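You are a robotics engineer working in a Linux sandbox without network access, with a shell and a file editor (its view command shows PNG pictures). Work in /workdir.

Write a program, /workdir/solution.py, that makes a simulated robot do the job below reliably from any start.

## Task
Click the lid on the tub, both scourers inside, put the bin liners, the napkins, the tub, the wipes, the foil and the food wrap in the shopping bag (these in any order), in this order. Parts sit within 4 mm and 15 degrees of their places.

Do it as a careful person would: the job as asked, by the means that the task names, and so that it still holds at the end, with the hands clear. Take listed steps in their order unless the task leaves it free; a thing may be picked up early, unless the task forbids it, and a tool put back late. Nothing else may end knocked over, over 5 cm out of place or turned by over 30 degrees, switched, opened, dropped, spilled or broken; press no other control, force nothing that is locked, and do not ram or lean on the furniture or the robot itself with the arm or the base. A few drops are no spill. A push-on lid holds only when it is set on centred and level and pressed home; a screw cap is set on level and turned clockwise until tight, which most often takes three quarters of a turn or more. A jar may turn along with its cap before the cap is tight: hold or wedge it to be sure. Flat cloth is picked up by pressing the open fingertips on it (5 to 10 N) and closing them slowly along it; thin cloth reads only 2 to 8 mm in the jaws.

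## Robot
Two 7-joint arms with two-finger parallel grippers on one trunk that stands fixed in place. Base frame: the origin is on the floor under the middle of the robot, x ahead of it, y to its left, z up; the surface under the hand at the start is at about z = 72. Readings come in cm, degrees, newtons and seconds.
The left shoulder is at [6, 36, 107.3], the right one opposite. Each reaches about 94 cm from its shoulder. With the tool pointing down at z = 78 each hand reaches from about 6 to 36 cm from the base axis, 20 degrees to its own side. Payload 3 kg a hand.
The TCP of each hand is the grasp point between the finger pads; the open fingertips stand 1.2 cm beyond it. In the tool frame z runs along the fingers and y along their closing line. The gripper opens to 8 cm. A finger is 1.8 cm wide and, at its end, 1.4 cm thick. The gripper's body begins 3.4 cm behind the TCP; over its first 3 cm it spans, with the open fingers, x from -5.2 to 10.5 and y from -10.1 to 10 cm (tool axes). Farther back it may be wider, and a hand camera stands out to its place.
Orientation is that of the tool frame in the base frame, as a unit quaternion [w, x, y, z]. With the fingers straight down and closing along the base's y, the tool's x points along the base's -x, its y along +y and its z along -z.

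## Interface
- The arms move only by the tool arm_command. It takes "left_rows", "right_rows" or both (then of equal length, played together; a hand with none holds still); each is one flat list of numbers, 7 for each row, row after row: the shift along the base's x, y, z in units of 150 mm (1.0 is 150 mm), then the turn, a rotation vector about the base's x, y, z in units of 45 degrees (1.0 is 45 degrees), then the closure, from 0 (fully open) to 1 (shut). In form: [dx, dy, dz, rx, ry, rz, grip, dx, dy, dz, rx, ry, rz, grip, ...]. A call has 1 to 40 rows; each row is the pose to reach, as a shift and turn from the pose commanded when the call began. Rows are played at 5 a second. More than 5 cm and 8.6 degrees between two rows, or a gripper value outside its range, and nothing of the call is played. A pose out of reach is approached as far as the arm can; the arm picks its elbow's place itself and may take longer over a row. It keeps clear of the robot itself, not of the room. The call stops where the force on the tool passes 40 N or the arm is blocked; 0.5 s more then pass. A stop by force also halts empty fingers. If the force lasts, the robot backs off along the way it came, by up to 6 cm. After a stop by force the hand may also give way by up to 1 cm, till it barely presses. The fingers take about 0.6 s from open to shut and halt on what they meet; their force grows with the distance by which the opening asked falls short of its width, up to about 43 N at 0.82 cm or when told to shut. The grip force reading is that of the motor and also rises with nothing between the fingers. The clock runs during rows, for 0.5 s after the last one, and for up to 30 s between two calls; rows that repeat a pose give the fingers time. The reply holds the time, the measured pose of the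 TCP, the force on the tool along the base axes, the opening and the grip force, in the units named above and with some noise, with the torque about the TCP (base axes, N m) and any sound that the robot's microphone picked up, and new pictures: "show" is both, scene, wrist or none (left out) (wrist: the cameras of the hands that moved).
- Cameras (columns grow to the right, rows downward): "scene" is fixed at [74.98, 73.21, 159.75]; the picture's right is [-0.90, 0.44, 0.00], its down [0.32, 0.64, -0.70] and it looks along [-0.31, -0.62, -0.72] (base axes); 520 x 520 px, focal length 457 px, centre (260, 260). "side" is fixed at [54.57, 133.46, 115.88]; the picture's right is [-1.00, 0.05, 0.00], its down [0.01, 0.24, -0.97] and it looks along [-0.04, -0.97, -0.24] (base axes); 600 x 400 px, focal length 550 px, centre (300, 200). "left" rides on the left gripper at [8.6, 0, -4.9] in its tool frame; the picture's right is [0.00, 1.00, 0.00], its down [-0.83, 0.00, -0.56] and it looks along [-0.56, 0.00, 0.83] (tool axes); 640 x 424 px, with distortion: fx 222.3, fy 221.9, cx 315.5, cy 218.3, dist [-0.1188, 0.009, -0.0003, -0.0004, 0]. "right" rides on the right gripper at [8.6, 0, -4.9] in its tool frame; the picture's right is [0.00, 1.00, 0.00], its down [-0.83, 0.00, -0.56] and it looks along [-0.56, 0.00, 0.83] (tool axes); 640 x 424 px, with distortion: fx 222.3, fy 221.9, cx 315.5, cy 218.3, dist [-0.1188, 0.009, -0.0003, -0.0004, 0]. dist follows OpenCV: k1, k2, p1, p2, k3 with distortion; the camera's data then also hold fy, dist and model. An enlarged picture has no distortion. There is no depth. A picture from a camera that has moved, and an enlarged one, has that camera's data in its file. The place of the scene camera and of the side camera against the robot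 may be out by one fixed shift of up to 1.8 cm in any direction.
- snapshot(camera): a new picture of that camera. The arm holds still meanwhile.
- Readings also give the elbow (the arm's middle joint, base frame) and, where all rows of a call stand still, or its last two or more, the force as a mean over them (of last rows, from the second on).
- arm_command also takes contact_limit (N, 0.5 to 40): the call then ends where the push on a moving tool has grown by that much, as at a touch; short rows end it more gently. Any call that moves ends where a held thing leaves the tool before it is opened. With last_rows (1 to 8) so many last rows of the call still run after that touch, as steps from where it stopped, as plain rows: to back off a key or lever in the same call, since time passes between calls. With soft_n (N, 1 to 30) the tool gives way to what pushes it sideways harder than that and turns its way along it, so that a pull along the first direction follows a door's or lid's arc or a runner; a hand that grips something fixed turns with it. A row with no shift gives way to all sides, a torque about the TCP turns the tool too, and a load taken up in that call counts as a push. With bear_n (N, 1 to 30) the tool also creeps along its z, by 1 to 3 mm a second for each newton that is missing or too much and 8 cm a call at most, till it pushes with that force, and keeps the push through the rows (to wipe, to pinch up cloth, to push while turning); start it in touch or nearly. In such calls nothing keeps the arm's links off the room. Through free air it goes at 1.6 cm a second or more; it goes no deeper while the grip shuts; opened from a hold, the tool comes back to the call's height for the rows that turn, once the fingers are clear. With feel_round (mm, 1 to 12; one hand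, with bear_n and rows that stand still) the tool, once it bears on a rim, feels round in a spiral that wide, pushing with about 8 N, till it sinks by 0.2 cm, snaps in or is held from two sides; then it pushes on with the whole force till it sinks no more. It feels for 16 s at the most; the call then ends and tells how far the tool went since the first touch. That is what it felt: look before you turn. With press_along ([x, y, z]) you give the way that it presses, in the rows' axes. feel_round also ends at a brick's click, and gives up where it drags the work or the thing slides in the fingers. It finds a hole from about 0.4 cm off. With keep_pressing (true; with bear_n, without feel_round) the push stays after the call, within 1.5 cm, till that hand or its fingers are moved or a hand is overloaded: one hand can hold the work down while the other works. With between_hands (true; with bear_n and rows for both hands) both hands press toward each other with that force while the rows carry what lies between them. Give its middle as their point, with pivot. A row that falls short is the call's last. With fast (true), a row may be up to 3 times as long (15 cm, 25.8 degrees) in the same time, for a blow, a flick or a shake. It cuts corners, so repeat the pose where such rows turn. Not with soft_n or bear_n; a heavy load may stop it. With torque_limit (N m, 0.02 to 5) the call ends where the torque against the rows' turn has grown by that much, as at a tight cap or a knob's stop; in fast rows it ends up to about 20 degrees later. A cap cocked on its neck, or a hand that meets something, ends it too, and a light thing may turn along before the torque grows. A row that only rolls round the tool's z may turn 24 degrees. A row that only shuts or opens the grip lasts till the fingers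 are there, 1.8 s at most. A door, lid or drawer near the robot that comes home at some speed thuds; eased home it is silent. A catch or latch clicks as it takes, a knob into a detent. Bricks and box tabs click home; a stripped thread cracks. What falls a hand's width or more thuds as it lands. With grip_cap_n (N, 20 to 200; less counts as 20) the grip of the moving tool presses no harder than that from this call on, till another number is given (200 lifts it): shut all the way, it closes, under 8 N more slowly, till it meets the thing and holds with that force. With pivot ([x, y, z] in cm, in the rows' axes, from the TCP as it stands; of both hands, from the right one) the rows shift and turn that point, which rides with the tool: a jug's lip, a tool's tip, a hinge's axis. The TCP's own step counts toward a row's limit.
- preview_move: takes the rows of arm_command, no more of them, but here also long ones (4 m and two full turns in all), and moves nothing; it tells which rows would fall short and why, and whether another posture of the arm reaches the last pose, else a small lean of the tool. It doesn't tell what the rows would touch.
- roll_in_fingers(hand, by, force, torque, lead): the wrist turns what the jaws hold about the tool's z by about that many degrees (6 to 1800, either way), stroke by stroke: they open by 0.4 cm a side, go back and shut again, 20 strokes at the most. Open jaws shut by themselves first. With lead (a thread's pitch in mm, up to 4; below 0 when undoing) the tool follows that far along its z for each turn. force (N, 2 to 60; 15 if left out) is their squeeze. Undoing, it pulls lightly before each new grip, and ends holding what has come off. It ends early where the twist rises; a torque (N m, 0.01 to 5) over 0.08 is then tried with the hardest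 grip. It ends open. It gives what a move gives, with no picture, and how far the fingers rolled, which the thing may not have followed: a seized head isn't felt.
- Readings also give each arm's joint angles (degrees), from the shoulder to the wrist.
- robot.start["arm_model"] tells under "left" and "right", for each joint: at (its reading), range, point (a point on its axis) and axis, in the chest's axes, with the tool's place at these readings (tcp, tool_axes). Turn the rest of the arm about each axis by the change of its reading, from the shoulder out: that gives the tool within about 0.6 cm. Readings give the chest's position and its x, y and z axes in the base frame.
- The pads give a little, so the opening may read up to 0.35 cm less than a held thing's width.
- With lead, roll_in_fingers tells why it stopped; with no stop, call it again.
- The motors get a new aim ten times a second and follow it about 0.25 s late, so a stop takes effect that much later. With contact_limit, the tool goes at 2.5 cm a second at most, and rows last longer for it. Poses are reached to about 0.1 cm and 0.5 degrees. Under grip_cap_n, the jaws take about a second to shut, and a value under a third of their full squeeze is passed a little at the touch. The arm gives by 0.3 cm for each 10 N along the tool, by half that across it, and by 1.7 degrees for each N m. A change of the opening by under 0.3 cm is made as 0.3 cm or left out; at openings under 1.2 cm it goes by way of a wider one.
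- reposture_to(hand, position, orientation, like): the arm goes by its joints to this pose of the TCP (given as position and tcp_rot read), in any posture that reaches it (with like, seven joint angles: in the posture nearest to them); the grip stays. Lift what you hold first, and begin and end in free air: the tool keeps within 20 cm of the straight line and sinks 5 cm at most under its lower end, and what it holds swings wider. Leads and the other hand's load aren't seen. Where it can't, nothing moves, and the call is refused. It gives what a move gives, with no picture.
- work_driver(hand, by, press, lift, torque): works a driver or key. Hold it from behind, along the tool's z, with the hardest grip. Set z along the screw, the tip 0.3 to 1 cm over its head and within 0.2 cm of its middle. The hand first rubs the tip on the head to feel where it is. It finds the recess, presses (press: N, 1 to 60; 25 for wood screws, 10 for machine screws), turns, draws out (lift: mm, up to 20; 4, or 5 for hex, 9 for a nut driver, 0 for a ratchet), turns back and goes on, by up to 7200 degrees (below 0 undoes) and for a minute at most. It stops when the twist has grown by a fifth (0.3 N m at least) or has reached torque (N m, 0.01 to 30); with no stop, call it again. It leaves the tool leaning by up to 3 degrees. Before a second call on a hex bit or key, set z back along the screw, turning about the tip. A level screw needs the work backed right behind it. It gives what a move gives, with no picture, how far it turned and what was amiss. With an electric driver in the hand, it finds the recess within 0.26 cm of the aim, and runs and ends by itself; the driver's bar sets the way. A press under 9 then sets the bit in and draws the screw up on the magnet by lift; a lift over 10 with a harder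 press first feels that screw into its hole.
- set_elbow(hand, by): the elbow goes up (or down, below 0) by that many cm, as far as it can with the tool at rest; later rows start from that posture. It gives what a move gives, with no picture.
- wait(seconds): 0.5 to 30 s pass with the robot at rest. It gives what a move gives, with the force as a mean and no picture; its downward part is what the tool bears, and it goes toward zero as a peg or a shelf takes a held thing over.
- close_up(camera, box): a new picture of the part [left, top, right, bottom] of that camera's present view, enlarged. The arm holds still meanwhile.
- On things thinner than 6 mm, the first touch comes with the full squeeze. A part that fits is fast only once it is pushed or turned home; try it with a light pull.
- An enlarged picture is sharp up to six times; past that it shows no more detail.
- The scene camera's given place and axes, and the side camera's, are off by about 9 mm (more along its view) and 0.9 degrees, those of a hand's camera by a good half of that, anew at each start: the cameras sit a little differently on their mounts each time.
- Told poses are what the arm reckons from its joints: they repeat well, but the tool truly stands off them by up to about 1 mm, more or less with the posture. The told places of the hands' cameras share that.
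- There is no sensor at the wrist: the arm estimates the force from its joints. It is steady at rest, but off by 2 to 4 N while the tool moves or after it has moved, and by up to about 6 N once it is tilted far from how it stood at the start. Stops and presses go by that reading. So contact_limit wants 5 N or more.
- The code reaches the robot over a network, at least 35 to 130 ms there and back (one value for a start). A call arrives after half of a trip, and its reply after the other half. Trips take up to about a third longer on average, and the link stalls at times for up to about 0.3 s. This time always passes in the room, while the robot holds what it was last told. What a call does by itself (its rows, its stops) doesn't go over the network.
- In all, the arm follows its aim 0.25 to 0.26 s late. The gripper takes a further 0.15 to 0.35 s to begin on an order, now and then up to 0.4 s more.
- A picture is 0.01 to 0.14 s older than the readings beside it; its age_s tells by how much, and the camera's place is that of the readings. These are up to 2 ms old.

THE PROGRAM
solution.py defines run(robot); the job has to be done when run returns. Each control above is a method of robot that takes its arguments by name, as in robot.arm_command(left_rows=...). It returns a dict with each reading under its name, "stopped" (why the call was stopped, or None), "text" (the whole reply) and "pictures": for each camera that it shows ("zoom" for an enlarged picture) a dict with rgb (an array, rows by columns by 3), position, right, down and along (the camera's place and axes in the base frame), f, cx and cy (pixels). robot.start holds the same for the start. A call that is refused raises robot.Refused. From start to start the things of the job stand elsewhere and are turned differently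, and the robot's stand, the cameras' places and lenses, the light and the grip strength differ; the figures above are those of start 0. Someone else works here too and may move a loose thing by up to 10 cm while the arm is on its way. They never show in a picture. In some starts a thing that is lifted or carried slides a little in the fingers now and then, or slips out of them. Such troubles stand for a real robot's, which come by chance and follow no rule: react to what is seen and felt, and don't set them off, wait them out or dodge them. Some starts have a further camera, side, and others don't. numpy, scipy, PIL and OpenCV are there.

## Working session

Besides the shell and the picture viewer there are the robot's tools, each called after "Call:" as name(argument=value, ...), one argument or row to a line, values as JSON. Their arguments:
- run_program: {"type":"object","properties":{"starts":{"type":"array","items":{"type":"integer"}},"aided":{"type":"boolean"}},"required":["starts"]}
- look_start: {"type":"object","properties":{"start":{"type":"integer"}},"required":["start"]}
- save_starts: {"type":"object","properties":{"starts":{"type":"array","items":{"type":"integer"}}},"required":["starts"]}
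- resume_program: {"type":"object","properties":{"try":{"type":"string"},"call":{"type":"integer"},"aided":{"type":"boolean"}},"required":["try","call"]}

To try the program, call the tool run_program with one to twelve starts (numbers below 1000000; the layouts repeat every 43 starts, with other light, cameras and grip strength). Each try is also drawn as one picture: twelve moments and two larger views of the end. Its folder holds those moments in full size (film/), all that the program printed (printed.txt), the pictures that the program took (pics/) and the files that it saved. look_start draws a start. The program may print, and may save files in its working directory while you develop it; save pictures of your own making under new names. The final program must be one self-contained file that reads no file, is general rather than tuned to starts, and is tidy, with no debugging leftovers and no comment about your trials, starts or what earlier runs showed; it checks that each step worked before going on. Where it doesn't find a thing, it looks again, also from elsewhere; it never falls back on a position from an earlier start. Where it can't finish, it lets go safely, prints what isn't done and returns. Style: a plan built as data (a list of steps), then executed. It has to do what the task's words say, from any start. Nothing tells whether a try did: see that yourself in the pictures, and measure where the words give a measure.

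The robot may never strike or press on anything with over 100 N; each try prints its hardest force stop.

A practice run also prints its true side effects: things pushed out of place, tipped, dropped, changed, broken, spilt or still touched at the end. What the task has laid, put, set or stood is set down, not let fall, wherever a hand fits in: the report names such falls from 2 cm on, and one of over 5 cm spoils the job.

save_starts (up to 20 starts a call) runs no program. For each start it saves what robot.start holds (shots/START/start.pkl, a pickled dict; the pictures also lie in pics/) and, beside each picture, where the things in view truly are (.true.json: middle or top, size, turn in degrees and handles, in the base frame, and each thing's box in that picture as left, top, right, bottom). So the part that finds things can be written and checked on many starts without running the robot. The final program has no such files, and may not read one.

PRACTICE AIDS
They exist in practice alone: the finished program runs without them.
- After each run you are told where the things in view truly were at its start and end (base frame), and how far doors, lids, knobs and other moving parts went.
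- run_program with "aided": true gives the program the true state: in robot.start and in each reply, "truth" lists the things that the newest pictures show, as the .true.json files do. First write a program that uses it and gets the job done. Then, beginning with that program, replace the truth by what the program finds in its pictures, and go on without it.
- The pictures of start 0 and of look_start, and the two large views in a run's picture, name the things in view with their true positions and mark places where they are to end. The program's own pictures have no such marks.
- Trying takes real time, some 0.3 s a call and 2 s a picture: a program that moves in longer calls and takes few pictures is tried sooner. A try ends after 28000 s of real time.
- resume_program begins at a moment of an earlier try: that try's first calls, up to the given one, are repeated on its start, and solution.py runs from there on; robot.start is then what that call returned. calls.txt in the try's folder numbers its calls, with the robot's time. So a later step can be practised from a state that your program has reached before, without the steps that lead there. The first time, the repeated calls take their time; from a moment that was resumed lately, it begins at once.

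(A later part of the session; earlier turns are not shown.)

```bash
        self.read(robot.start)

    def read(self, reply):
        self.reply = reply
        for hand in SHOULDERS:
            w, x, y, z = reply[hand + '_tcp_rot']
            turn = Rotation.from_quat([x, y, z, w]) * Rotation.from_matrix(FINGERS_DOWN.T)
            yaw, roll, pitch = turn.as_euler('ZXY', degrees=True)
            self.pose[hand] = Pose(vec(*reply[hand + '_position']), yaw, pitch, roll).wound(hand)

    def width(self, hand):
        return self.reply[hand + '_grip_width']

    def rows(self, hand, poses):
        start = self.pose[hand]
        rows = [[*(pose.at - start.at) / 15,
                 *Rotation.from_matrix(pose.axes @ start.axes.T).as_rotvec(degrees=True) / 45,
                 self.closure[hand]] for pose in poses]
        return {hand + '_rows': [float(value) for row in rows for value in row]}

    def can_follow(self, hand, poses):
        path, last = [], self.pose[hand]
        for pose in poses:
            steps = int(np.ceil(last.away_from(pose)[1] / 70 + 1e-6))
            path += [last.towards(pose, (i + 1) / steps) for i in range(steps)]
            last = pose
        try:
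            return 'fall short' not in self.robot.preview_move(**self.rows(hand, path))['text']
        except self.robot.Refused:
            return False

    def play(self, hand, poses, **options):
        """Play one row for each pose; returns why the arm stopped early, or None."""
        while poses:
            reach = [abs(pose.yaw - self.pose[hand].yaw) < 150 for pose in poses[:40]] + [False]
            batch = max(1, reach.index(False))
            self.read(self.robot.arm_command(**self.rows(hand, poses[:batch]), **options))
            if self.reply['stopped']:
                return self.reply['stopped']
            poses = poses[batch:]
        return None

    def move(self, hand, *poses, step=4.5, **options):
        """Go through the poses, easing into each; returns why the arm stopped early, or None."""
        path, last = [], self.pose[hand]
        for pose in poses:
            distance, turn = last.away_from(pose)
            needed = max(distance / step, turn / 7.0)
            if distance < 0.03 and turn < 0.2:
                continue
            for rows in count(1):
                pace = np.minimum(1.0, 0.5 * np.minimum(np.arange(rows) + 1, rows - np.arange(rows)))
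                if pace.sum() >= needed:
                    break
            path += [last.towards(pose, t) for t in pace.cumsum() / pace.sum()]
            last = pose
        return self.play(hand, path, **options)

    def go(self, hand, *poses, step=4.5):
        """Move through free air."""
        stopped = self.move(hand, *poses, step=step)
        if stopped:
            raise Setback(f'the {hand} hand stopped: {stopped}')

    def feel(self, hand, pose, step=0.35, force=TOUCH_FORCE):
        """Move slowly till the pose or a touch; returns how far short of the pose the hand is."""
        self.move(hand, pose, step=step, contact_limit=force)
        return self.pose[hand].away_from(pose)[0]

    def open(self, hand, opening):
        self.closure[hand] = float(np.clip(1 - opening / MAX_OPENING, 0, 1))
        self.play(hand, [self.pose[hand]] * 2, grip_cap_n=GRIP_FORCE)

    def shut(self, hand):
        self.closure[hand] = 1.0
        self.play(hand, [self.pose[hand]] * 4, grip_cap_n=GRIP_FORCE)
        return self.width(hand)

    def use(self, hand):
        """Make way for that hand by parking the other."""
        if hand != self.working:
            other = 'left' if hand == 'right' else 'right'
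            pose = self.pose[other]
            self.go(other, pose.level_with(max(pose.at[2], TRAVEL_Z)), PARKED[other])
            self.working = hand
EOF
cat > f_job.py <<'EOF'


# --------------------------------------------------------------------------- the job

TRIES = 6


class Job:
    def __init__(self, robot):
        self.world = World()
        self.arms = Arms(robot)
        self.planner = Planner(self.world, self.arms)
        self.eyes = Eyes(robot, self.world, self.arms)
        self.way = None         # the way that the working hand has come down
        self.load = None        # what it holds

    # ---- getting about

    def leave(self):
        """Bring the working hand back up to the travel height."""
        hand = self.arms.working
        if hand and self.arms.pose[hand].at[2] < TRAVEL_Z - 1:
            pose = self.arms.pose[hand]
            ahead = self.way.poses[-2::-1] if self.way else [pose.level_with(TRAVEL_Z)]
            self.arms.go(hand, *[p for p in ahead if p.at[2] > pose.at[2] + 0.2], step=3.5)
        self.way = None

    def travel(self, hand, pose):
        self.leave()
        self.arms.use(hand)
        self.arms.go(hand, pose)

    def approach(self, choose):
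        """Go to the way that choose() gives, looking and choosing anew until it holds."""
        looked = False
        for _ in range(8):
            way = choose()
            if way is None:
                return None
            hand, here = way.hand, self.arms.pose[way.hand]
            in_bag = way.goal and way.goal.in_bag
            lookout = way.high if in_bag else way.hover
            distance, turn = here.away_from(lookout)
            if looked and hand == self.arms.working and distance < 2.0 and turn < 10:
                self.arms.go(hand, lookout)
                self.way = way
                return way
            name, load = (self.load.name, (self.load.grip, self.load.solid)) if self.load else (None, None)
            low = hand == self.arms.working and here.at[2] < TRAVEL_Z - 1 and not in_bag
            distance, turn = here.away_from(way.high)
            if looked and hand == self.arms.working and distance < 6.0 and turn < 20 and not in_bag:
                self.arms.go(hand, way.high, way.hover)
                self.way = way
            elif low and self.planner.is_clear(hand, here, way.hover, self.arms.width(hand), name, load):
                self.arms.go(hand, way.hover)
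                self.way = way
            else:
                self.travel(hand, way.high)
            if not self.load and abs(self.arms.width(hand) - MAX_OPENING) > 0.5 and not self.way:
                self.arms.open(hand, MAX_OPENING)
            self.eyes.observe(hand, self.load)
            looked = True
        raise Setback('the place keeps changing')

    # ---- finding things

    def look_at(self, target, height, avoid=()):
        """Look down at a point from somewhere new; returns where the camera was."""
        self.leave()
        view = self.planner.viewpoint(target, height, avoid)
        if view is None:
            return None
        self.travel(*view)
        return self.eyes.observe(view[0], self.load)

    def survey(self):
        self.eyes.first_look()
        for side in (1, -1):
            self.look_at(self.world.bag.outer([8, 33 * side, -9]), 45)

    def find(self, name):
        if name not in self.world.loose:
            raise Setback(f'the {name} cannot be found')
        return self.world.loose[name]

    # ---- taking and setting down

    def take(self, name, goals, limit=np.inf):
        """Take the thing in a grip that also serves one of the goals(); False if there is none."""
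        def choose():
            self.find(name)
            return self.planner.transfer(name, goals(), limit)

        way = self.approach(choose)
        if way is None:
            return False
        hand, solid = way.hand, self.world.loose[name]
        self.arms.open(hand, way.opening)
        self.arms.go(hand, way.near, step=2.5)
        if self.arms.feel(hand, way.end) > 0.35:
            raise Setback(f'the fingers met something over the {name}')
        width = self.arms.shut(hand)
        if abs(width - solid.size[1] + 0.2) > 0.8:
            self.arms.open(hand, way.opening)
            raise Setback(f'the grip on the {name} reads {width} cm')
        self.load = Load(name, self.world.loose.pop(name), way.grip, width)
        self.arms.go(hand, way.near, way.hover, step=2.0)
        return True

    def bring(self, goals):
        """Carry the load to just over one of the goals(); returns the way, or None."""
        hand = self.arms.working

        def choose():
            if self.arms.width(hand) < self.load.width - 1.5:
                raise Setback(f'the {self.load.name} slipped out')
            return self.planner.placement(self.load.name, hand, self.load.grip, goals())

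        way = self.approach(choose)
        if way:
            self.arms.go(hand, way.hover, way.near, way.end.shifted(1.2 * UP), step=2.5)
        return way

    def release(self, way):
        """Let go and draw back; returns where the thing was left."""
        solid = self.load.grip.held(self.load.solid, self.arms.pose[way.hand])
        self.arms.open(way.hand, way.opening)
        self.load = None
        self.arms.go(way.hand, way.near, step=1.5)
        self.arms.go(way.hand, way.hover, step=2.5)
        return solid

    def set_down(self, goals):
        """Set the load down at one of the goals(); False if the hand can reach none."""
        name = self.load.name
        way = self.bring(goals)
        if way is None:
            return False
        self.arms.feel(way.hand, way.end.shifted(0.05 * UP), step=0.25)
        solid = self.release(way)
        if way.goal.in_bag:
            self.world.pack(name, solid)
            self.leave()
        else:
            self.world.loose[name] = replace(solid, centre=way.goal.solid.centre)
        self.eyes.observe(way.hand)
        return True

    def put_aside(self, hands=tuple(SHOULDERS)):
        load = self.load
        here = load.grip.held(load.solid, self.arms.pose[self.arms.working])
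        spots = self.planner.free_spots(load.name, here, hands)
        if not self.set_down(lambda: spots):
            raise Setback(f'there is no free place for the {load.name}')

    def make_handy(self, name, hands):
        """Move the thing to where one of the hands has free access: carry it, or else push it."""
        spots = self.planner.free_spots(name, self.find(name), hands)
        if self.take(name, lambda: spots, limit=12.0):
            if not self.set_down(lambda: spots):
                self.put_aside()
            return
        plan = self.planner.shove(name)
        if plan is None:
            raise Setback(f'no hand can get at the {name}')
        way, push = plan
        self.travel(way.hand, way.high)
        self.arms.open(way.hand, way.opening)
        self.way = way
        self.arms.go(way.hand, way.hover, way.near, step=2.5)
        if self.arms.feel(way.hand, way.end) < 0.8:
            self.arms.feel(way.hand, way.end.shifted(push), step=0.5, force=10)
            self.world.loose[name] = self.world.loose[name].shifted(push)
            self.arms.go(way.hand, self.arms.pose[way.hand].shifted(6 * UP - 0.5 * unit(push)), step=2.0)
            self.way = None
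        self.leave()
        self.eyes.observe(way.hand)

    def fetch(self, name, goals):
        """Get the thing into a hand that can take it to one of the goals()."""
        for _ in range(4):
            if self.load or self.take(name, goals, limit=7.0):
                return
            grip = Grip(0.0, self.find(name).size[2] / 2 - KINDS[name].depth, 0.0)
            able = [hand for hand in SHOULDERS
                    if next(self.planner.ways_to_put(name, hand, grip, goals()), None)]
            if not able or any(self.planner.is_handy(name, self.find(name), hand) for hand in able):
                break
            self.make_handy(name, able)
        if not self.take(name, goals):
            raise Setback(f'no hand can take the {name} to its place')

    # ---- the steps of the plan

    def make_room_for_tub(self):
        for _ in range(4):
            tub = self.find('tub')
            if any(self.planner.is_handy('tub', tub, hand) for hand in SHOULDERS):
                return
            self.make_handy('tub', tuple(SHOULDERS))
        raise Setback('the tub cannot be brought into the open')

    def seat_scourer(self, name):
        def pockets():
            tub = self.find('tub')
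            places = [tub.outer([end * POCKET_OFFSET, 0, 0]) for end in (1, -1)]
            taken = [tub.outer([end * POCKET_OFFSET, 0, 0]) for end in self.world.seated.values()]
            return [Goal(KINDS[name].at(x, y, tub.yaw, TABLE_Z + 0.9), beside=('tub',))
                    for x, y, z in places if all(np.linalg.norm(t - [x, y, z]) > 1 for t in taken)]

        if not self.load:
            self.make_room_for_tub()
        self.fetch(name, pockets)
        way = self.bring(pockets)
        if way is None:
            raise Setback('the tub is out of reach')
        self.arms.feel(way.hand, way.end, step=0.25)
        solid = self.release(way)
        self.world.seated[name] = np.sign(self.world.loose['tub'].inner(solid.centre)[0])
        self.eyes.observe(way.hand)

    def click_lid(self):
        def seat():
            tub = self.find('tub')
            return [Goal(KINDS['lid'].at(*tub.centre[:2], tub.yaw, TABLE_Z + LID_SEAT), beside=('tub',))]

        if not self.load:
            self.make_room_for_tub()
        self.fetch('lid', seat)
        way = self.bring(seat)
        if way is None:
            raise Setback('the tub is out of reach')
        self.arms.feel(way.hand, way.end.shifted(-0.9 * UP), step=0.2, force=25)
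        clicked = 'snap' in self.arms.reply['text']
        tub = self.world.loose['tub']
        self.release(way)
        if not clicked:
            self.arms.shut(way.hand)
            top = replace(way.end, at=vec(*tub.centre[:2], TABLE_Z + 4.4 + 1.2), pitch=0)
            self.arms.go(way.hand, top.shifted(2 * UP))
            self.arms.feel(way.hand, top.shifted(-1.2 * UP), step=0.2, force=38)
            clicked = 'snap' in self.arms.reply['text']
            self.arms.go(way.hand, way.hover)
            self.arms.open(way.hand, MAX_OPENING)
        print('clicked', clicked)
        del self.world.loose['tub']
        self.world.loose['closed tub'] = KINDS['closed tub'].at(*tub.centre[:2], tub.yaw)
        self.eyes.observe(way.hand)

    def fold_handle_out(self):
        self.look_at(self.world.bag.centre, 45)
        plan = self.planner.handle_arc()
        if plan is None:
            raise Setback('no hand reaches the handle')
        hand, (above, pinch, *arc, clear) = plan
        self.travel(hand, above)
        self.arms.open(hand, 5.6)
        self.arms.go(hand, pinch, step=2.5)
        print('pinch', self.arms.shut(hand))
        self.arms.play(hand, [pose for a, b in zip([pinch] + arc, arc) for pose in between(a, b, 2.0, 7.0)])
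        self.arms.open(hand, MAX_OPENING)
        self.arms.go(hand, clear, step=2.5)
        self.look_at(self.world.bag.centre, 45)

    def put_in_bag(self, name, slot):
        def places():
            solid = self.load.solid if self.load else self.find(name)
            return self.planner.bag_goals(solid, slot) or self.planner.bag_goals(solid, slot, anywhere=True)

        self.fetch(name, places)
        if not self.set_down(places):
            if not self.set_down(lambda: self.planner.bag_goals(self.load.solid, slot, anywhere=True)):
                raise Setback(f'there is no room for the {name} in the bag')

    def withdraw(self):
        self.leave()
        if self.arms.working:
            self.arms.go(self.arms.working, PARKED[self.arms.working])

    # ---- carrying the plan out

    def recover(self):
        """After a setback: hold nothing, stand clear and know where things are."""
        hand = self.arms.working
        if self.load and self.arms.width(hand) > self.load.width - 1.5:
            self.put_aside()
        elif self.load:
            self.load = None
            self.arms.open(hand, MAX_OPENING)
        self.leave()
        self.eyes.observe(hand)
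        for side in (1, -1):
            self.look_at(self.world.bag.outer([8, 33 * side, -9]), 45)

    def carry_out(self, step, arguments):
        for attempt in range(TRIES):
            try:
                if attempt:
                    self.recover()
                step(self, *arguments)
                return True
            except Setback as setback:
                print(f'Setback: {setback}')
        return False


@dataclass
class Load:
    """The thing in the working hand."""
    name: str
    solid: Solid
    grip: Grip
    width: float


# A slot is x, y and heading in the bag's frame, and the height of its layer. The hand is nearly
# as wide as the bag, so the things lie crosswise in three layers about the middle.
PLAN = [
    ('find the things', Job.survey),
    ('seat the first scourer', Job.seat_scourer, 'first scourer'),
    ('seat the second scourer', Job.seat_scourer, 'second scourer'),
    ('click the lid on', Job.click_lid),
    ('fold the handle out of the way', Job.fold_handle_out),
    ('bag the food wrap', Job.put_in_bag, 'food wrap', (0.5, -6.9, 39, 0.0)),
    ('bag the bin liners', Job.put_in_bag, 'bin liners', (-2.8, 8.0, 44, 0.0)),
    ('bag the foil', Job.put_in_bag, 'foil', (0.0, 0.8, 42, 0.0)),
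    ('bag the tub', Job.put_in_bag, 'closed tub', (-3.0, -4.4, 157, 4.2)),
    ('bag the napkins', Job.put_in_bag, 'napkins', (4.1, 2.5, 0, 4.2)),
    ('bag the wipes', Job.put_in_bag, 'wipes', (0.2, -0.2, 48, 8.6)),
    ('withdraw the hands', Job.withdraw),
]


def run(robot):
    job = Job(robot)
    for index, (title, step, *arguments) in enumerate(PLAN):
        if not job.carry_out(step, arguments):
            print('Not done:', '; '.join(title for title, *_ in PLAN[index:]))
            return
EOF
python3 - <<'EOF'
s=open('c_planner.py').read()
s=s.replace('''def between(start, end, spacing=3.5):
    distance, turn = start.away_from(end)
    steps = int(np.ceil(max(distance / spacing, turn / 15.0, 1.0)))''','''def between(start, end, spacing=3.5, angle=15.0):
    distance, turn = start.away_from(end)
    steps = int(np.ceil(max(distance / spacing, turn / angle, 1.0)))''')
open('c_planner.py','w').write(s)
EOF
cat > ../dev/aided_eyes.py <<'EOF'


# ---- development only: eyes that use the truth
TRUE_NAMES = {'tub lid': 'lid'}
def true_solid(t, name):
    yaw = t.get('yaw', 0) + (90 if name in ('wipes', 'food wrap', 'bin liners') else 0)
    k = KINDS[name]
    return Solid(vec(*t['centre']), yaw, vec(*k.size), k.roll)


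class Eyes:
    def __init__(s, robot, world, arms):
        s.robot, s.world, s.arms = robot, world, arms

    def take(s, truth, load=None):
        w = s.world
        for t in truth:
            n = TRUE_NAMES.get(t['name'], t['name'])
            if n == 'shopping bag':
                c = np.array(t['corners'])
                if w.bag is None:
                    w.bag = BAG.at(t['centre'][0] - .7, t['centre'][1], 0.)
                    w.table = Solid(vec(w.bag.centre[0] + 10.8, w.bag.centre[1], 72), 0., vec(55, 120, 0))
                elif abs(t['centre'][1] - w.bag.centre[1]) > .3 or True:
                    pass
                continue
            if n == 'steel scourer':
                free = [k for k in SCOURERS if k not in w.seated and not (load and load.name == k)]
                if not free or t['centre'][2] > 73.9: continue
                d = [np.linalg.norm(w.loose[k].centre - t['centre']) if k in w.loose else 4. for k in free]
                n = free[int(np.argmin(d))]
            if n not in KINDS or (load and load.name == n) or n in w.packed: continue
            if 'closed tub' in w.loose or 'closed tub' in w.packed or (load and load.name == 'closed tub'):
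                if n == 'lid': continue
                if n == 'tub':
                    if 'closed tub' in w.loose:
                        w.loose['closed tub'] = KINDS['closed tub'].at(*t['centre'][:2], t['yaw'])
                    continue
            so = true_solid(t, n)
            if n in w.loose: so = replace(so, yaw=nearest_turn(so.yaw, w.loose[n].yaw, 180))
            w.loose[n] = KINDS[n].at(*so.centre[:2], so.yaw)

    def first_look(s):
        s.take(s.robot.start['truth'])

    def observe(s, hand, load=None):
        r = s.robot.snapshot(camera=hand)
        s.take(r['truth'], load)
        return s.arms.pose[hand].at
EOF
cat > ../dev/trace.py <<'EOF'


# ---- development only: log of calls, pictures and beliefs
import pickle as _pickle, time as _time
class _Spy:
    def __init__(s, robot):
        s._r = robot; s.start = robot.start; s.Refused = robot.Refused; s.n = 0; s.shots = []; s.log = open('log.txt', 'w'); s.t = 0; s.job = None
    def __getattr__(s, name):
        f = getattr(s._r, name)
        def call(**k):
            s.n += 1
            try: r = f(**k)
            except s.Refused as e:
                s.say('REFUSED', name, e); raise
            s.t = r.get('time', s.t)
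            if name == 'arm_command':
                h = 'left' if 'left_rows' in k else 'right'
                extra = [x[:160] for x in r['text'].split('\n') if not x.startswith(('left_', 'right_', 'time', 'chest', 'truth', 'stops so'))]
                s.say(h[0], len(k[h + '_rows']) // 7, r[h + '_position'], 'F', r[h + '_contact_force'], 'w', r[h + '_grip_width'], {a: b for a, b in k.items() if 'rows' not in a and 'cap' not in a} or '', *extra)
            elif name == 'preview_move':
                if 'fall short' in r['text']: s.say('preview', r['text'][:300].replace('\n', ' | '))
            elif name in ('snapshot', 'close_up'):
                j = s.job; h = k['camera']
                s.shots.append(dict(n=s.n, t=s.t, hand=h, truth=r.get('truth'), step=s.step, pose=dict(vars(j.arms.pose[h])), width=j.arms.width(h),
                    load=j.load and (j.load.name, dict(vars(j.load.grip))), seated=dict(j.world.seated), packed={n: dict(vars(j.world.from_bag(x))) for n, x in j.world.packed.items()},
                    loose={n: dict(vars(x)) for n, x in j.world.loose.items()}, bag=j.world.bag and dict(vars(j.world.bag)), cam={a: b for a, b in list(r['pictures'].values())[0].items() if a != 'rgb'}))
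                _pickle.dump(s.shots, open('shots.pkl', 'wb'))
                s.say('shot', len(s.shots) - 1, h)
            return r
        return call
    def say(s, *a):
        print(f'#{s.n} t={s.t}', *a, file=s.log, flush=True)
_run, _carry, _print = run, Job.carry_out, print
def _carry_out(self, step, arguments):
    spy = self.arms.robot; spy.job = self; spy.step = step.__name__ + ' ' + str(arguments[:1]); spy.say('=====', spy.step)
    return _carry(self, step, arguments)
Job.carry_out = _carry_out
def _wrap(cls, name, fmt):
    f = getattr(cls, name)
    def g(self, *a, **k):
        t = _time.process_time(); r = f(self, *a, **k); self.arms.robot.say(name, f'{_time.process_time() - t:.1f}s', fmt(a, r)); return r
    setattr(cls, name, g)
def _p(p): return f'{p.at.round(1)} y{p.yaw:.0f} p{p.pitch:.0f} r{p.roll:.0f}'
def _w(w): return w and f'{w.hand} c{w.cost:.1f} {_p(w.end)} o{w.opening:.1f} {w.grip and round(w.grip.along, 2)} step{(w.hover.at - w.end.at)[:2].round(1)}'
_wrap(Planner, 'transfer', lambda a, r: f'{a[0]} {_w(r)}')
_wrap(Planner, 'placement', lambda a, r: f'{a[0]} {_w(r)}')
_wrap(Planner, 'shove', lambda a, r: f'{a[0]} {r and _w(r[0])} {r and r[1].round(1)}')
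_wrap(Planner, 'free_spots', lambda a, r: f'{a[0]} {a[2]} {len(r)}')
_wrap(Planner, 'handle_arc', lambda a, r: r and f'{r[0]} {_p(r[1][1])} {_p(r[1][-2])}')
_wrap(Planner, 'viewpoint', lambda a, r: r and f'{r[0]} {_p(r[1])}')
def run(robot):
    global print
    spy = _Spy(robot)
    def print(*a, **k):
        _print(*a, **k)
        if not k: spy.say('PRINT', *a)
    _run(spy)
    _print('end', spy.t)
EOF
cat > ../dev/build.sh <<'EOF'
#!/bin/bash
# build.sh aided|trace|final
cd /workdir
case $1 in
 aided) cat src/[a-d]_*.py dev/aided_eyes.py src/f_*.py dev/trace.py > ${2:-solution.py};;
 trace) cat src/[a-f]_*.py dev/trace.py > ${2:-solution.py};;
 final) cat src/[a-f]_*.py > ${2:-solution.py};;
esac
EOF
chmod +x ../dev/build.sh
cat > ../dev/mock.py <<'EOF'
# kinematic stand-in: checks the planner's choices on the saved layouts
import sys,os,pickle,importlib.util,numpy as np,time
sys.path.insert(0,'/workdir/dev')
from truths import truth
from scipy.spatial.transform import Rotation as Rot
os.system('/workdir/dev/build.sh aided /tmp/mock_sol.py')
sp=importlib.util.spec_from_file_location('ms','/tmp/mock_sol.py'); M=importlib.util.module_from_spec(sp); sys.modules['ms']=M; sp.loader.exec_module(M)
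class R:
    class Refused(Exception): pass
    def __init__(s,n):
        s.start=pickle.load(open(f'/workdir/shots/{n}/start.pkl','rb')); s.start['truth']=truth(n); s.r={k:v for k,v in s.start.items() if k not in('pictures','truth')}; s.r['text']='heard: snap'
    def preview_move(s,**k): return dict(text='ok')
    def snapshot(s,camera): return dict(truth=[],pictures={'a':{}})
    def arm_command(s,**k):
        h='left' if 'left_rows' in k else 'right'; rows=np.reshape(k[h+'_rows'],(-1,7)); assert len(rows)<=40
        pp=np.vstack([[0]*3,rows[:,:3]*15]); assert np.linalg.norm(np.diff(pp,axis=0),axis=1).max()<5
        rr=Rot.from_rotvec(np.vstack([[0]*3,rows[:,3:6]*45]),degrees=True); assert np.degrees((rr[1:]*rr[:-1].inv()).magnitude()).max()<8.6
        r=dict(s.r); r[h+'_position']=list((np.array(r[h+'_position'])+pp[-1]).round(2)); w,x,y,z=r[h+'_tcp_rot']
        x,y,z,w=(rr[-1]*Rot.from_quat([x,y,z,w])).as_quat(); r[h+'_tcp_rot']=[w,x,y,z]; r['time']=round(r['time']+.2*len(rows)+.6,1)
        if rows[-1,6]<1: r[h+'_grip_width']=8*(1-rows[-1,6])
        elif not s.spy.job.load:
            L=s.spy.job.world.loose.values(); t=min(L,key=lambda t:t.distance(r[h+'_position'])); r[h+'_grip_width']=t.size[1]-.1
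        r[h+'_position']=[float(v) for v in r[h+'_position']]; s.r=r; return r
for n in map(int,sys.argv[1:]):
    os.makedirs(f'/tmp/mock/{n}',exist_ok=True); os.chdir(f'/tmp/mock/{n}')
    r=R(n); I=M._Spy.__init__
    def init(s,rb,I=I): I(s,rb); rb.spy=s
    M._Spy.__init__=init; t=time.time(); print('--- start',n); M.run(r); M._Spy.__init__=I; print('cpu',round(time.time()-t,1))
EOF
cd /workdir; python3 dev/mock.py 0; grep -v ' [lr] [0-9]' /tmp/mock/0/log.txt
```

```text
--- start 0
clicked True
pinch 4.1000000000000005
end 296.6
cpu 17.0
#0 t=0 ===== survey []
#1 t=0 viewpoint 0.0s left [ 61.6  29.  112.1] y0 p0 r0
#4 t=4.4 shot 0 left
#5 t=4.4 viewpoint 0.0s right [ 61.6 -37.  112.1] y-0 p0 r0
#8 t=9.8 shot 1 right
#8 t=9.8 ===== seat_scourer ['first scourer']
#9 t=9.8 transfer 0.2s first scourer left c0.0 [61.  21.6 74.6] y-60 p0 r0 o6.8 0 step[0. 0.]
#12 t=15.6 shot 2 left
#13 t=15.6 transfer 0.1s first scourer left c0.0 [61.  21.6 74.6] y-60 p0 r0 o6.8 0 step[0. 0.]
#15 t=17.2 shot 3 left
#16 t=17.2 transfer 0.1s first scourer left c0.0 [61.  21.6 74.6] y-60 p0 r0 o6.8 0 step[0. 0.]
#22 t=25.6 placement 0.1s first scourer left c0.5 [78.1 26.7 75.5] y-14 p0 r0 o6.8 0 step[0. 0.]
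#24 t=27.8 shot 4 left
#25 t=27.8 placement 0.0s first scourer left c0.3 [78.1 26.7 75.5] y-14 p0 r0 o6.8 0 step[0. 0.]
#31 t=34.8 shot 5 left
#31 t=34.8 ===== seat_scourer ['second scourer']
#32 t=34.8 transfer 0.4s second scourer left c0.0 [43.3 30.6 74.6] y-60 p-15 r0 o6.8 0 step[0. 0.]
#34 t=37.2 shot 6 left
#35 t=37.2 transfer 0.4s second scourer left c0.0 [43.3 30.6 74.6] y-60 p-15 r0 o6.8 0 step[0. 0.]
#41 t=45.6 placement 0.0s second scourer left c0.6 [82.7 25.5 75.5] y-14 p-15 r0 o6.8 0 step[0. 0.]
#43 t=48.2 shot 7 left
#44 t=48.2 placement 0.0s second scourer left c0.3 [82.7 25.5 75.5] y-14 p-15 r0 o6.8 0 step[0. 0.]
#50 t=55.2 shot 8 left
#50 t=55.2 ===== click_lid []
#51 t=55.2 transfer 0.2s lid left c0.0 [59.6 31.8 74.2] y13 p-15 r0 o8.0 0 step[0. 0.]
#53 t=57.2 shot 9 left
#54 t=57.2 transfer 0.2s lid left c0.0 [59.6 31.8 74.2] y13 p-15 r0 o8.0 0 step[0. 0.]
#60 t=65.6 placement 0.0s lid left c0.2 [80.4 26.1 75.7] y-14 p-15 r0 o8.0 0 step[0. 0.]
#62 t=67.4 shot 10 left
#63 t=67.4 placement 0.0s lid left c0.0 [80.4 26.1 75.7] y-14 p-15 r0 o8.0 0 step[0. 0.]
#68 t=75.6 PRINT clicked True
#69 t=75.6 shot 11 left
#69 t=75.6 ===== fold_handle_out []
#71 t=77.4 viewpoint 0.0s left [ 53.6  -4.  112.1] y0 p0 r0
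#73 t=80.2 shot 12 left
#74 t=80.2 handle_arc 0.0s left [55.7 -4.  87. ] y-90 p0 r-20 [29.7 -4.  88. ] y-90 p0 r0
#78 t=88.2 PRINT pinch 4.1000000000000005
#82 t=95.8 viewpoint 0.0s left [ 51.7  -5.8 112.1] y-90 p0 r0
#84 t=97.6 shot 13 left
#84 t=97.6 ===== put_in_bag ['food wrap']
#85 t=97.6 transfer 1.4s food wrap right c0.0 [ 53.1 -36.3  74.7] y69 p0 r0 o6.8 1.2 step[0. 0.]
#88 t=104.0 shot 14 right
#89 t=104.0 transfer 0.9s food wrap right c0.0 [ 53.1 -36.3  74.7] y69 p0 r0 o6.8 1.2 step[0. 0.]
#91 t=105.6 shot 15 right
#92 t=105.6 transfer 0.9s food wrap right c0.0 [ 53.1 -36.3  74.7] y69 p0 r0 o6.8 1.2 step[0. 0.]
#98 t=114.0 placement 0.0s food wrap right c0.9 [53.1 -9.3 75. ] y39 p0 r0 o4.9 1.2 step[-0.1  1.8]
#101 t=118.0 shot 16 right
#102 t=118.0 placement 0.0s food wrap right c0.8 [53.1 -9.3 75. ] y39 p0 r0 o4.9 1.2 step[-0.1  1.8]
#109 t=128.2 shot 17 right
#109 t=128.2 ===== put_in_bag ['bin liners']
#110 t=128.2 transfer 2.0s bin liners left c0.0 [46.6 45.4 75.2] y61 p0 r0 o7.8 0 step[0. 0.]
#113 t=134.2 shot 18 left
#114 t=134.2 transfer 2.0s bin liners left c0.0 [46.6 45.4 75.2] y61 p0 r0 o7.8 0 step[0. 0.]
#116 t=135.8 shot 19 left
#117 t=135.8 transfer 2.0s bin liners left c0.0 [46.6 45.4 75.2] y61 p0 r0 o7.8 0 step[0. 0.]
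#123 t=144.2 placement 0.1s bin liners left c3.0 [49.8  3.1 75.5] y44 p0 r10 o5.9 0 step[ 0.6 -2.2]
#126 t=148.8 shot 20 left
#127 t=148.8 placement 0.1s bin liners left c2.9 [49.8  3.1 75.5] y44 p0 r10 o5.9 0 step[ 0.6 -2.2]
#134 t=159.2 shot 21 left
#134 t=159.2 ===== put_in_bag ['foil']
#135 t=159.2 transfer 0.9s foil right c0.0 [ 40.6 -38.9  75.3] y93 p15 r0 o6.8 -2.5 step[0. 0.]
#139 t=167.4 shot 22 right
#140 t=167.4 transfer 0.8s foil right c0.0 [ 40.6 -38.9  75.3] y93 p15 r0 o6.8 -2.5 step[0. 0.]
#142 t=169.0 shot 23 right
#143 t=169.0 transfer 0.8s foil right c0.0 [ 40.6 -38.9  75.3] y93 p15 r0 o6.8 -2.5 step[0. 0.]
#149 t=177.4 placement 0.0s foil right c3.2 [49.  -4.9 75.6] y42 p15 r0 o4.9 -2.5 step[ 0.2 -0.2]
#152 t=181.6 shot 24 right
#153 t=181.6 placement 0.0s foil right c3.1 [49.  -4.9 75.6] y42 p15 r0 o4.9 -2.5 step[ 0.2 -0.2]
#160 t=191.6 shot 25 right
#160 t=191.6 ===== put_in_bag ['closed tub']
#161 t=191.6 transfer 0.8s closed tub left c1.0 [80.4 26.1 74.3] y-14 p0 r0 o8.0 0 step[0. 0.]
#165 t=200.0 shot 26 left
#166 t=200.0 transfer 0.7s closed tub left c1.0 [80.4 26.1 74.3] y-14 p0 r0 o8.0 0 step[0. 0.]
#168 t=201.6 shot 27 left
#169 t=201.6 transfer 0.7s closed tub left c1.0 [80.4 26.1 74.3] y-14 p0 r0 o8.0 0 step[0. 0.]
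#175 t=210.0 placement 0.0s closed tub left c0.6 [48.7 -8.4 78.8] y-203 p0 r0 o6.5 0 step[0.9 1.3]
#179 t=218.6 shot 28 left
#180 t=218.6 placement 0.0s closed tub left c0.2 [48.7 -8.4 78.8] y-203 p0 r0 o6.5 0 step[0.9 1.3]
#187 t=228.2 shot 29 left
#187 t=228.2 ===== put_in_bag ['napkins']
#188 t=228.2 transfer 0.2s napkins right c0.6 [ 78.6 -22.7  75.2] y47 p0 r0 o8.0 0 step[0. 0.]
#193 t=240.2 shot 30 right
#194 t=240.2 transfer 0.2s napkins right c0.6 [ 78.6 -22.7  75.2] y47 p0 r0 o8.0 0 step[0. 0.]
#196 t=241.8 shot 31 right
#197 t=241.8 transfer 0.2s napkins right c0.6 [ 78.6 -22.7  75.2] y47 p0 r0 o8.0 0 step[0. 0.]
#203 t=250.2 placement 0.0s napkins right c0.6 [55.8 -1.5 80. ] y0 p0 r0 o6.3 0 step[-1.2 -0.8]
#206 t=254.4 shot 32 right
#207 t=254.4 placement 0.0s napkins right c0.4 [55.8 -1.5 80. ] y0 p0 r0 o6.3 0 step[-1.2 -0.8]
#214 t=264.2 shot 33 right
#214 t=264.2 ===== put_in_bag ['wipes']
#215 t=264.2 transfer 0.0s wipes right c0.0 [ 70.1 -43.5  74. ] y-72 p0 r0 o8.0 0 step[0. 0.]
#218 t=268.2 shot 34 right
#219 t=268.2 transfer 0.0s wipes right c0.0 [ 70.1 -43.5  74. ] y-72 p0 r0 o8.0 0 step[0. 0.]
#221 t=269.8 shot 35 right
#222 t=269.8 transfer 0.0s wipes right c0.0 [ 70.1 -43.5  74. ] y-72 p0 r0 o8.0 0 step[0. 0.]
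#228 t=278.2 placement 0.0s wipes right c0.6 [51.9 -4.2 83.1] y48 p0 r0 o6.6 0 step[-0.1  0.1]
#231 t=284.4 shot 36 right
#232 t=284.4 placement 0.0s wipes right c0.2 [51.9 -4.2 83.1] y48 p0 r0 o6.6 0 step[-0.1  0.1]
#239 t=293.0 shot 37 right
#239 t=293.0 ===== withdraw []
```

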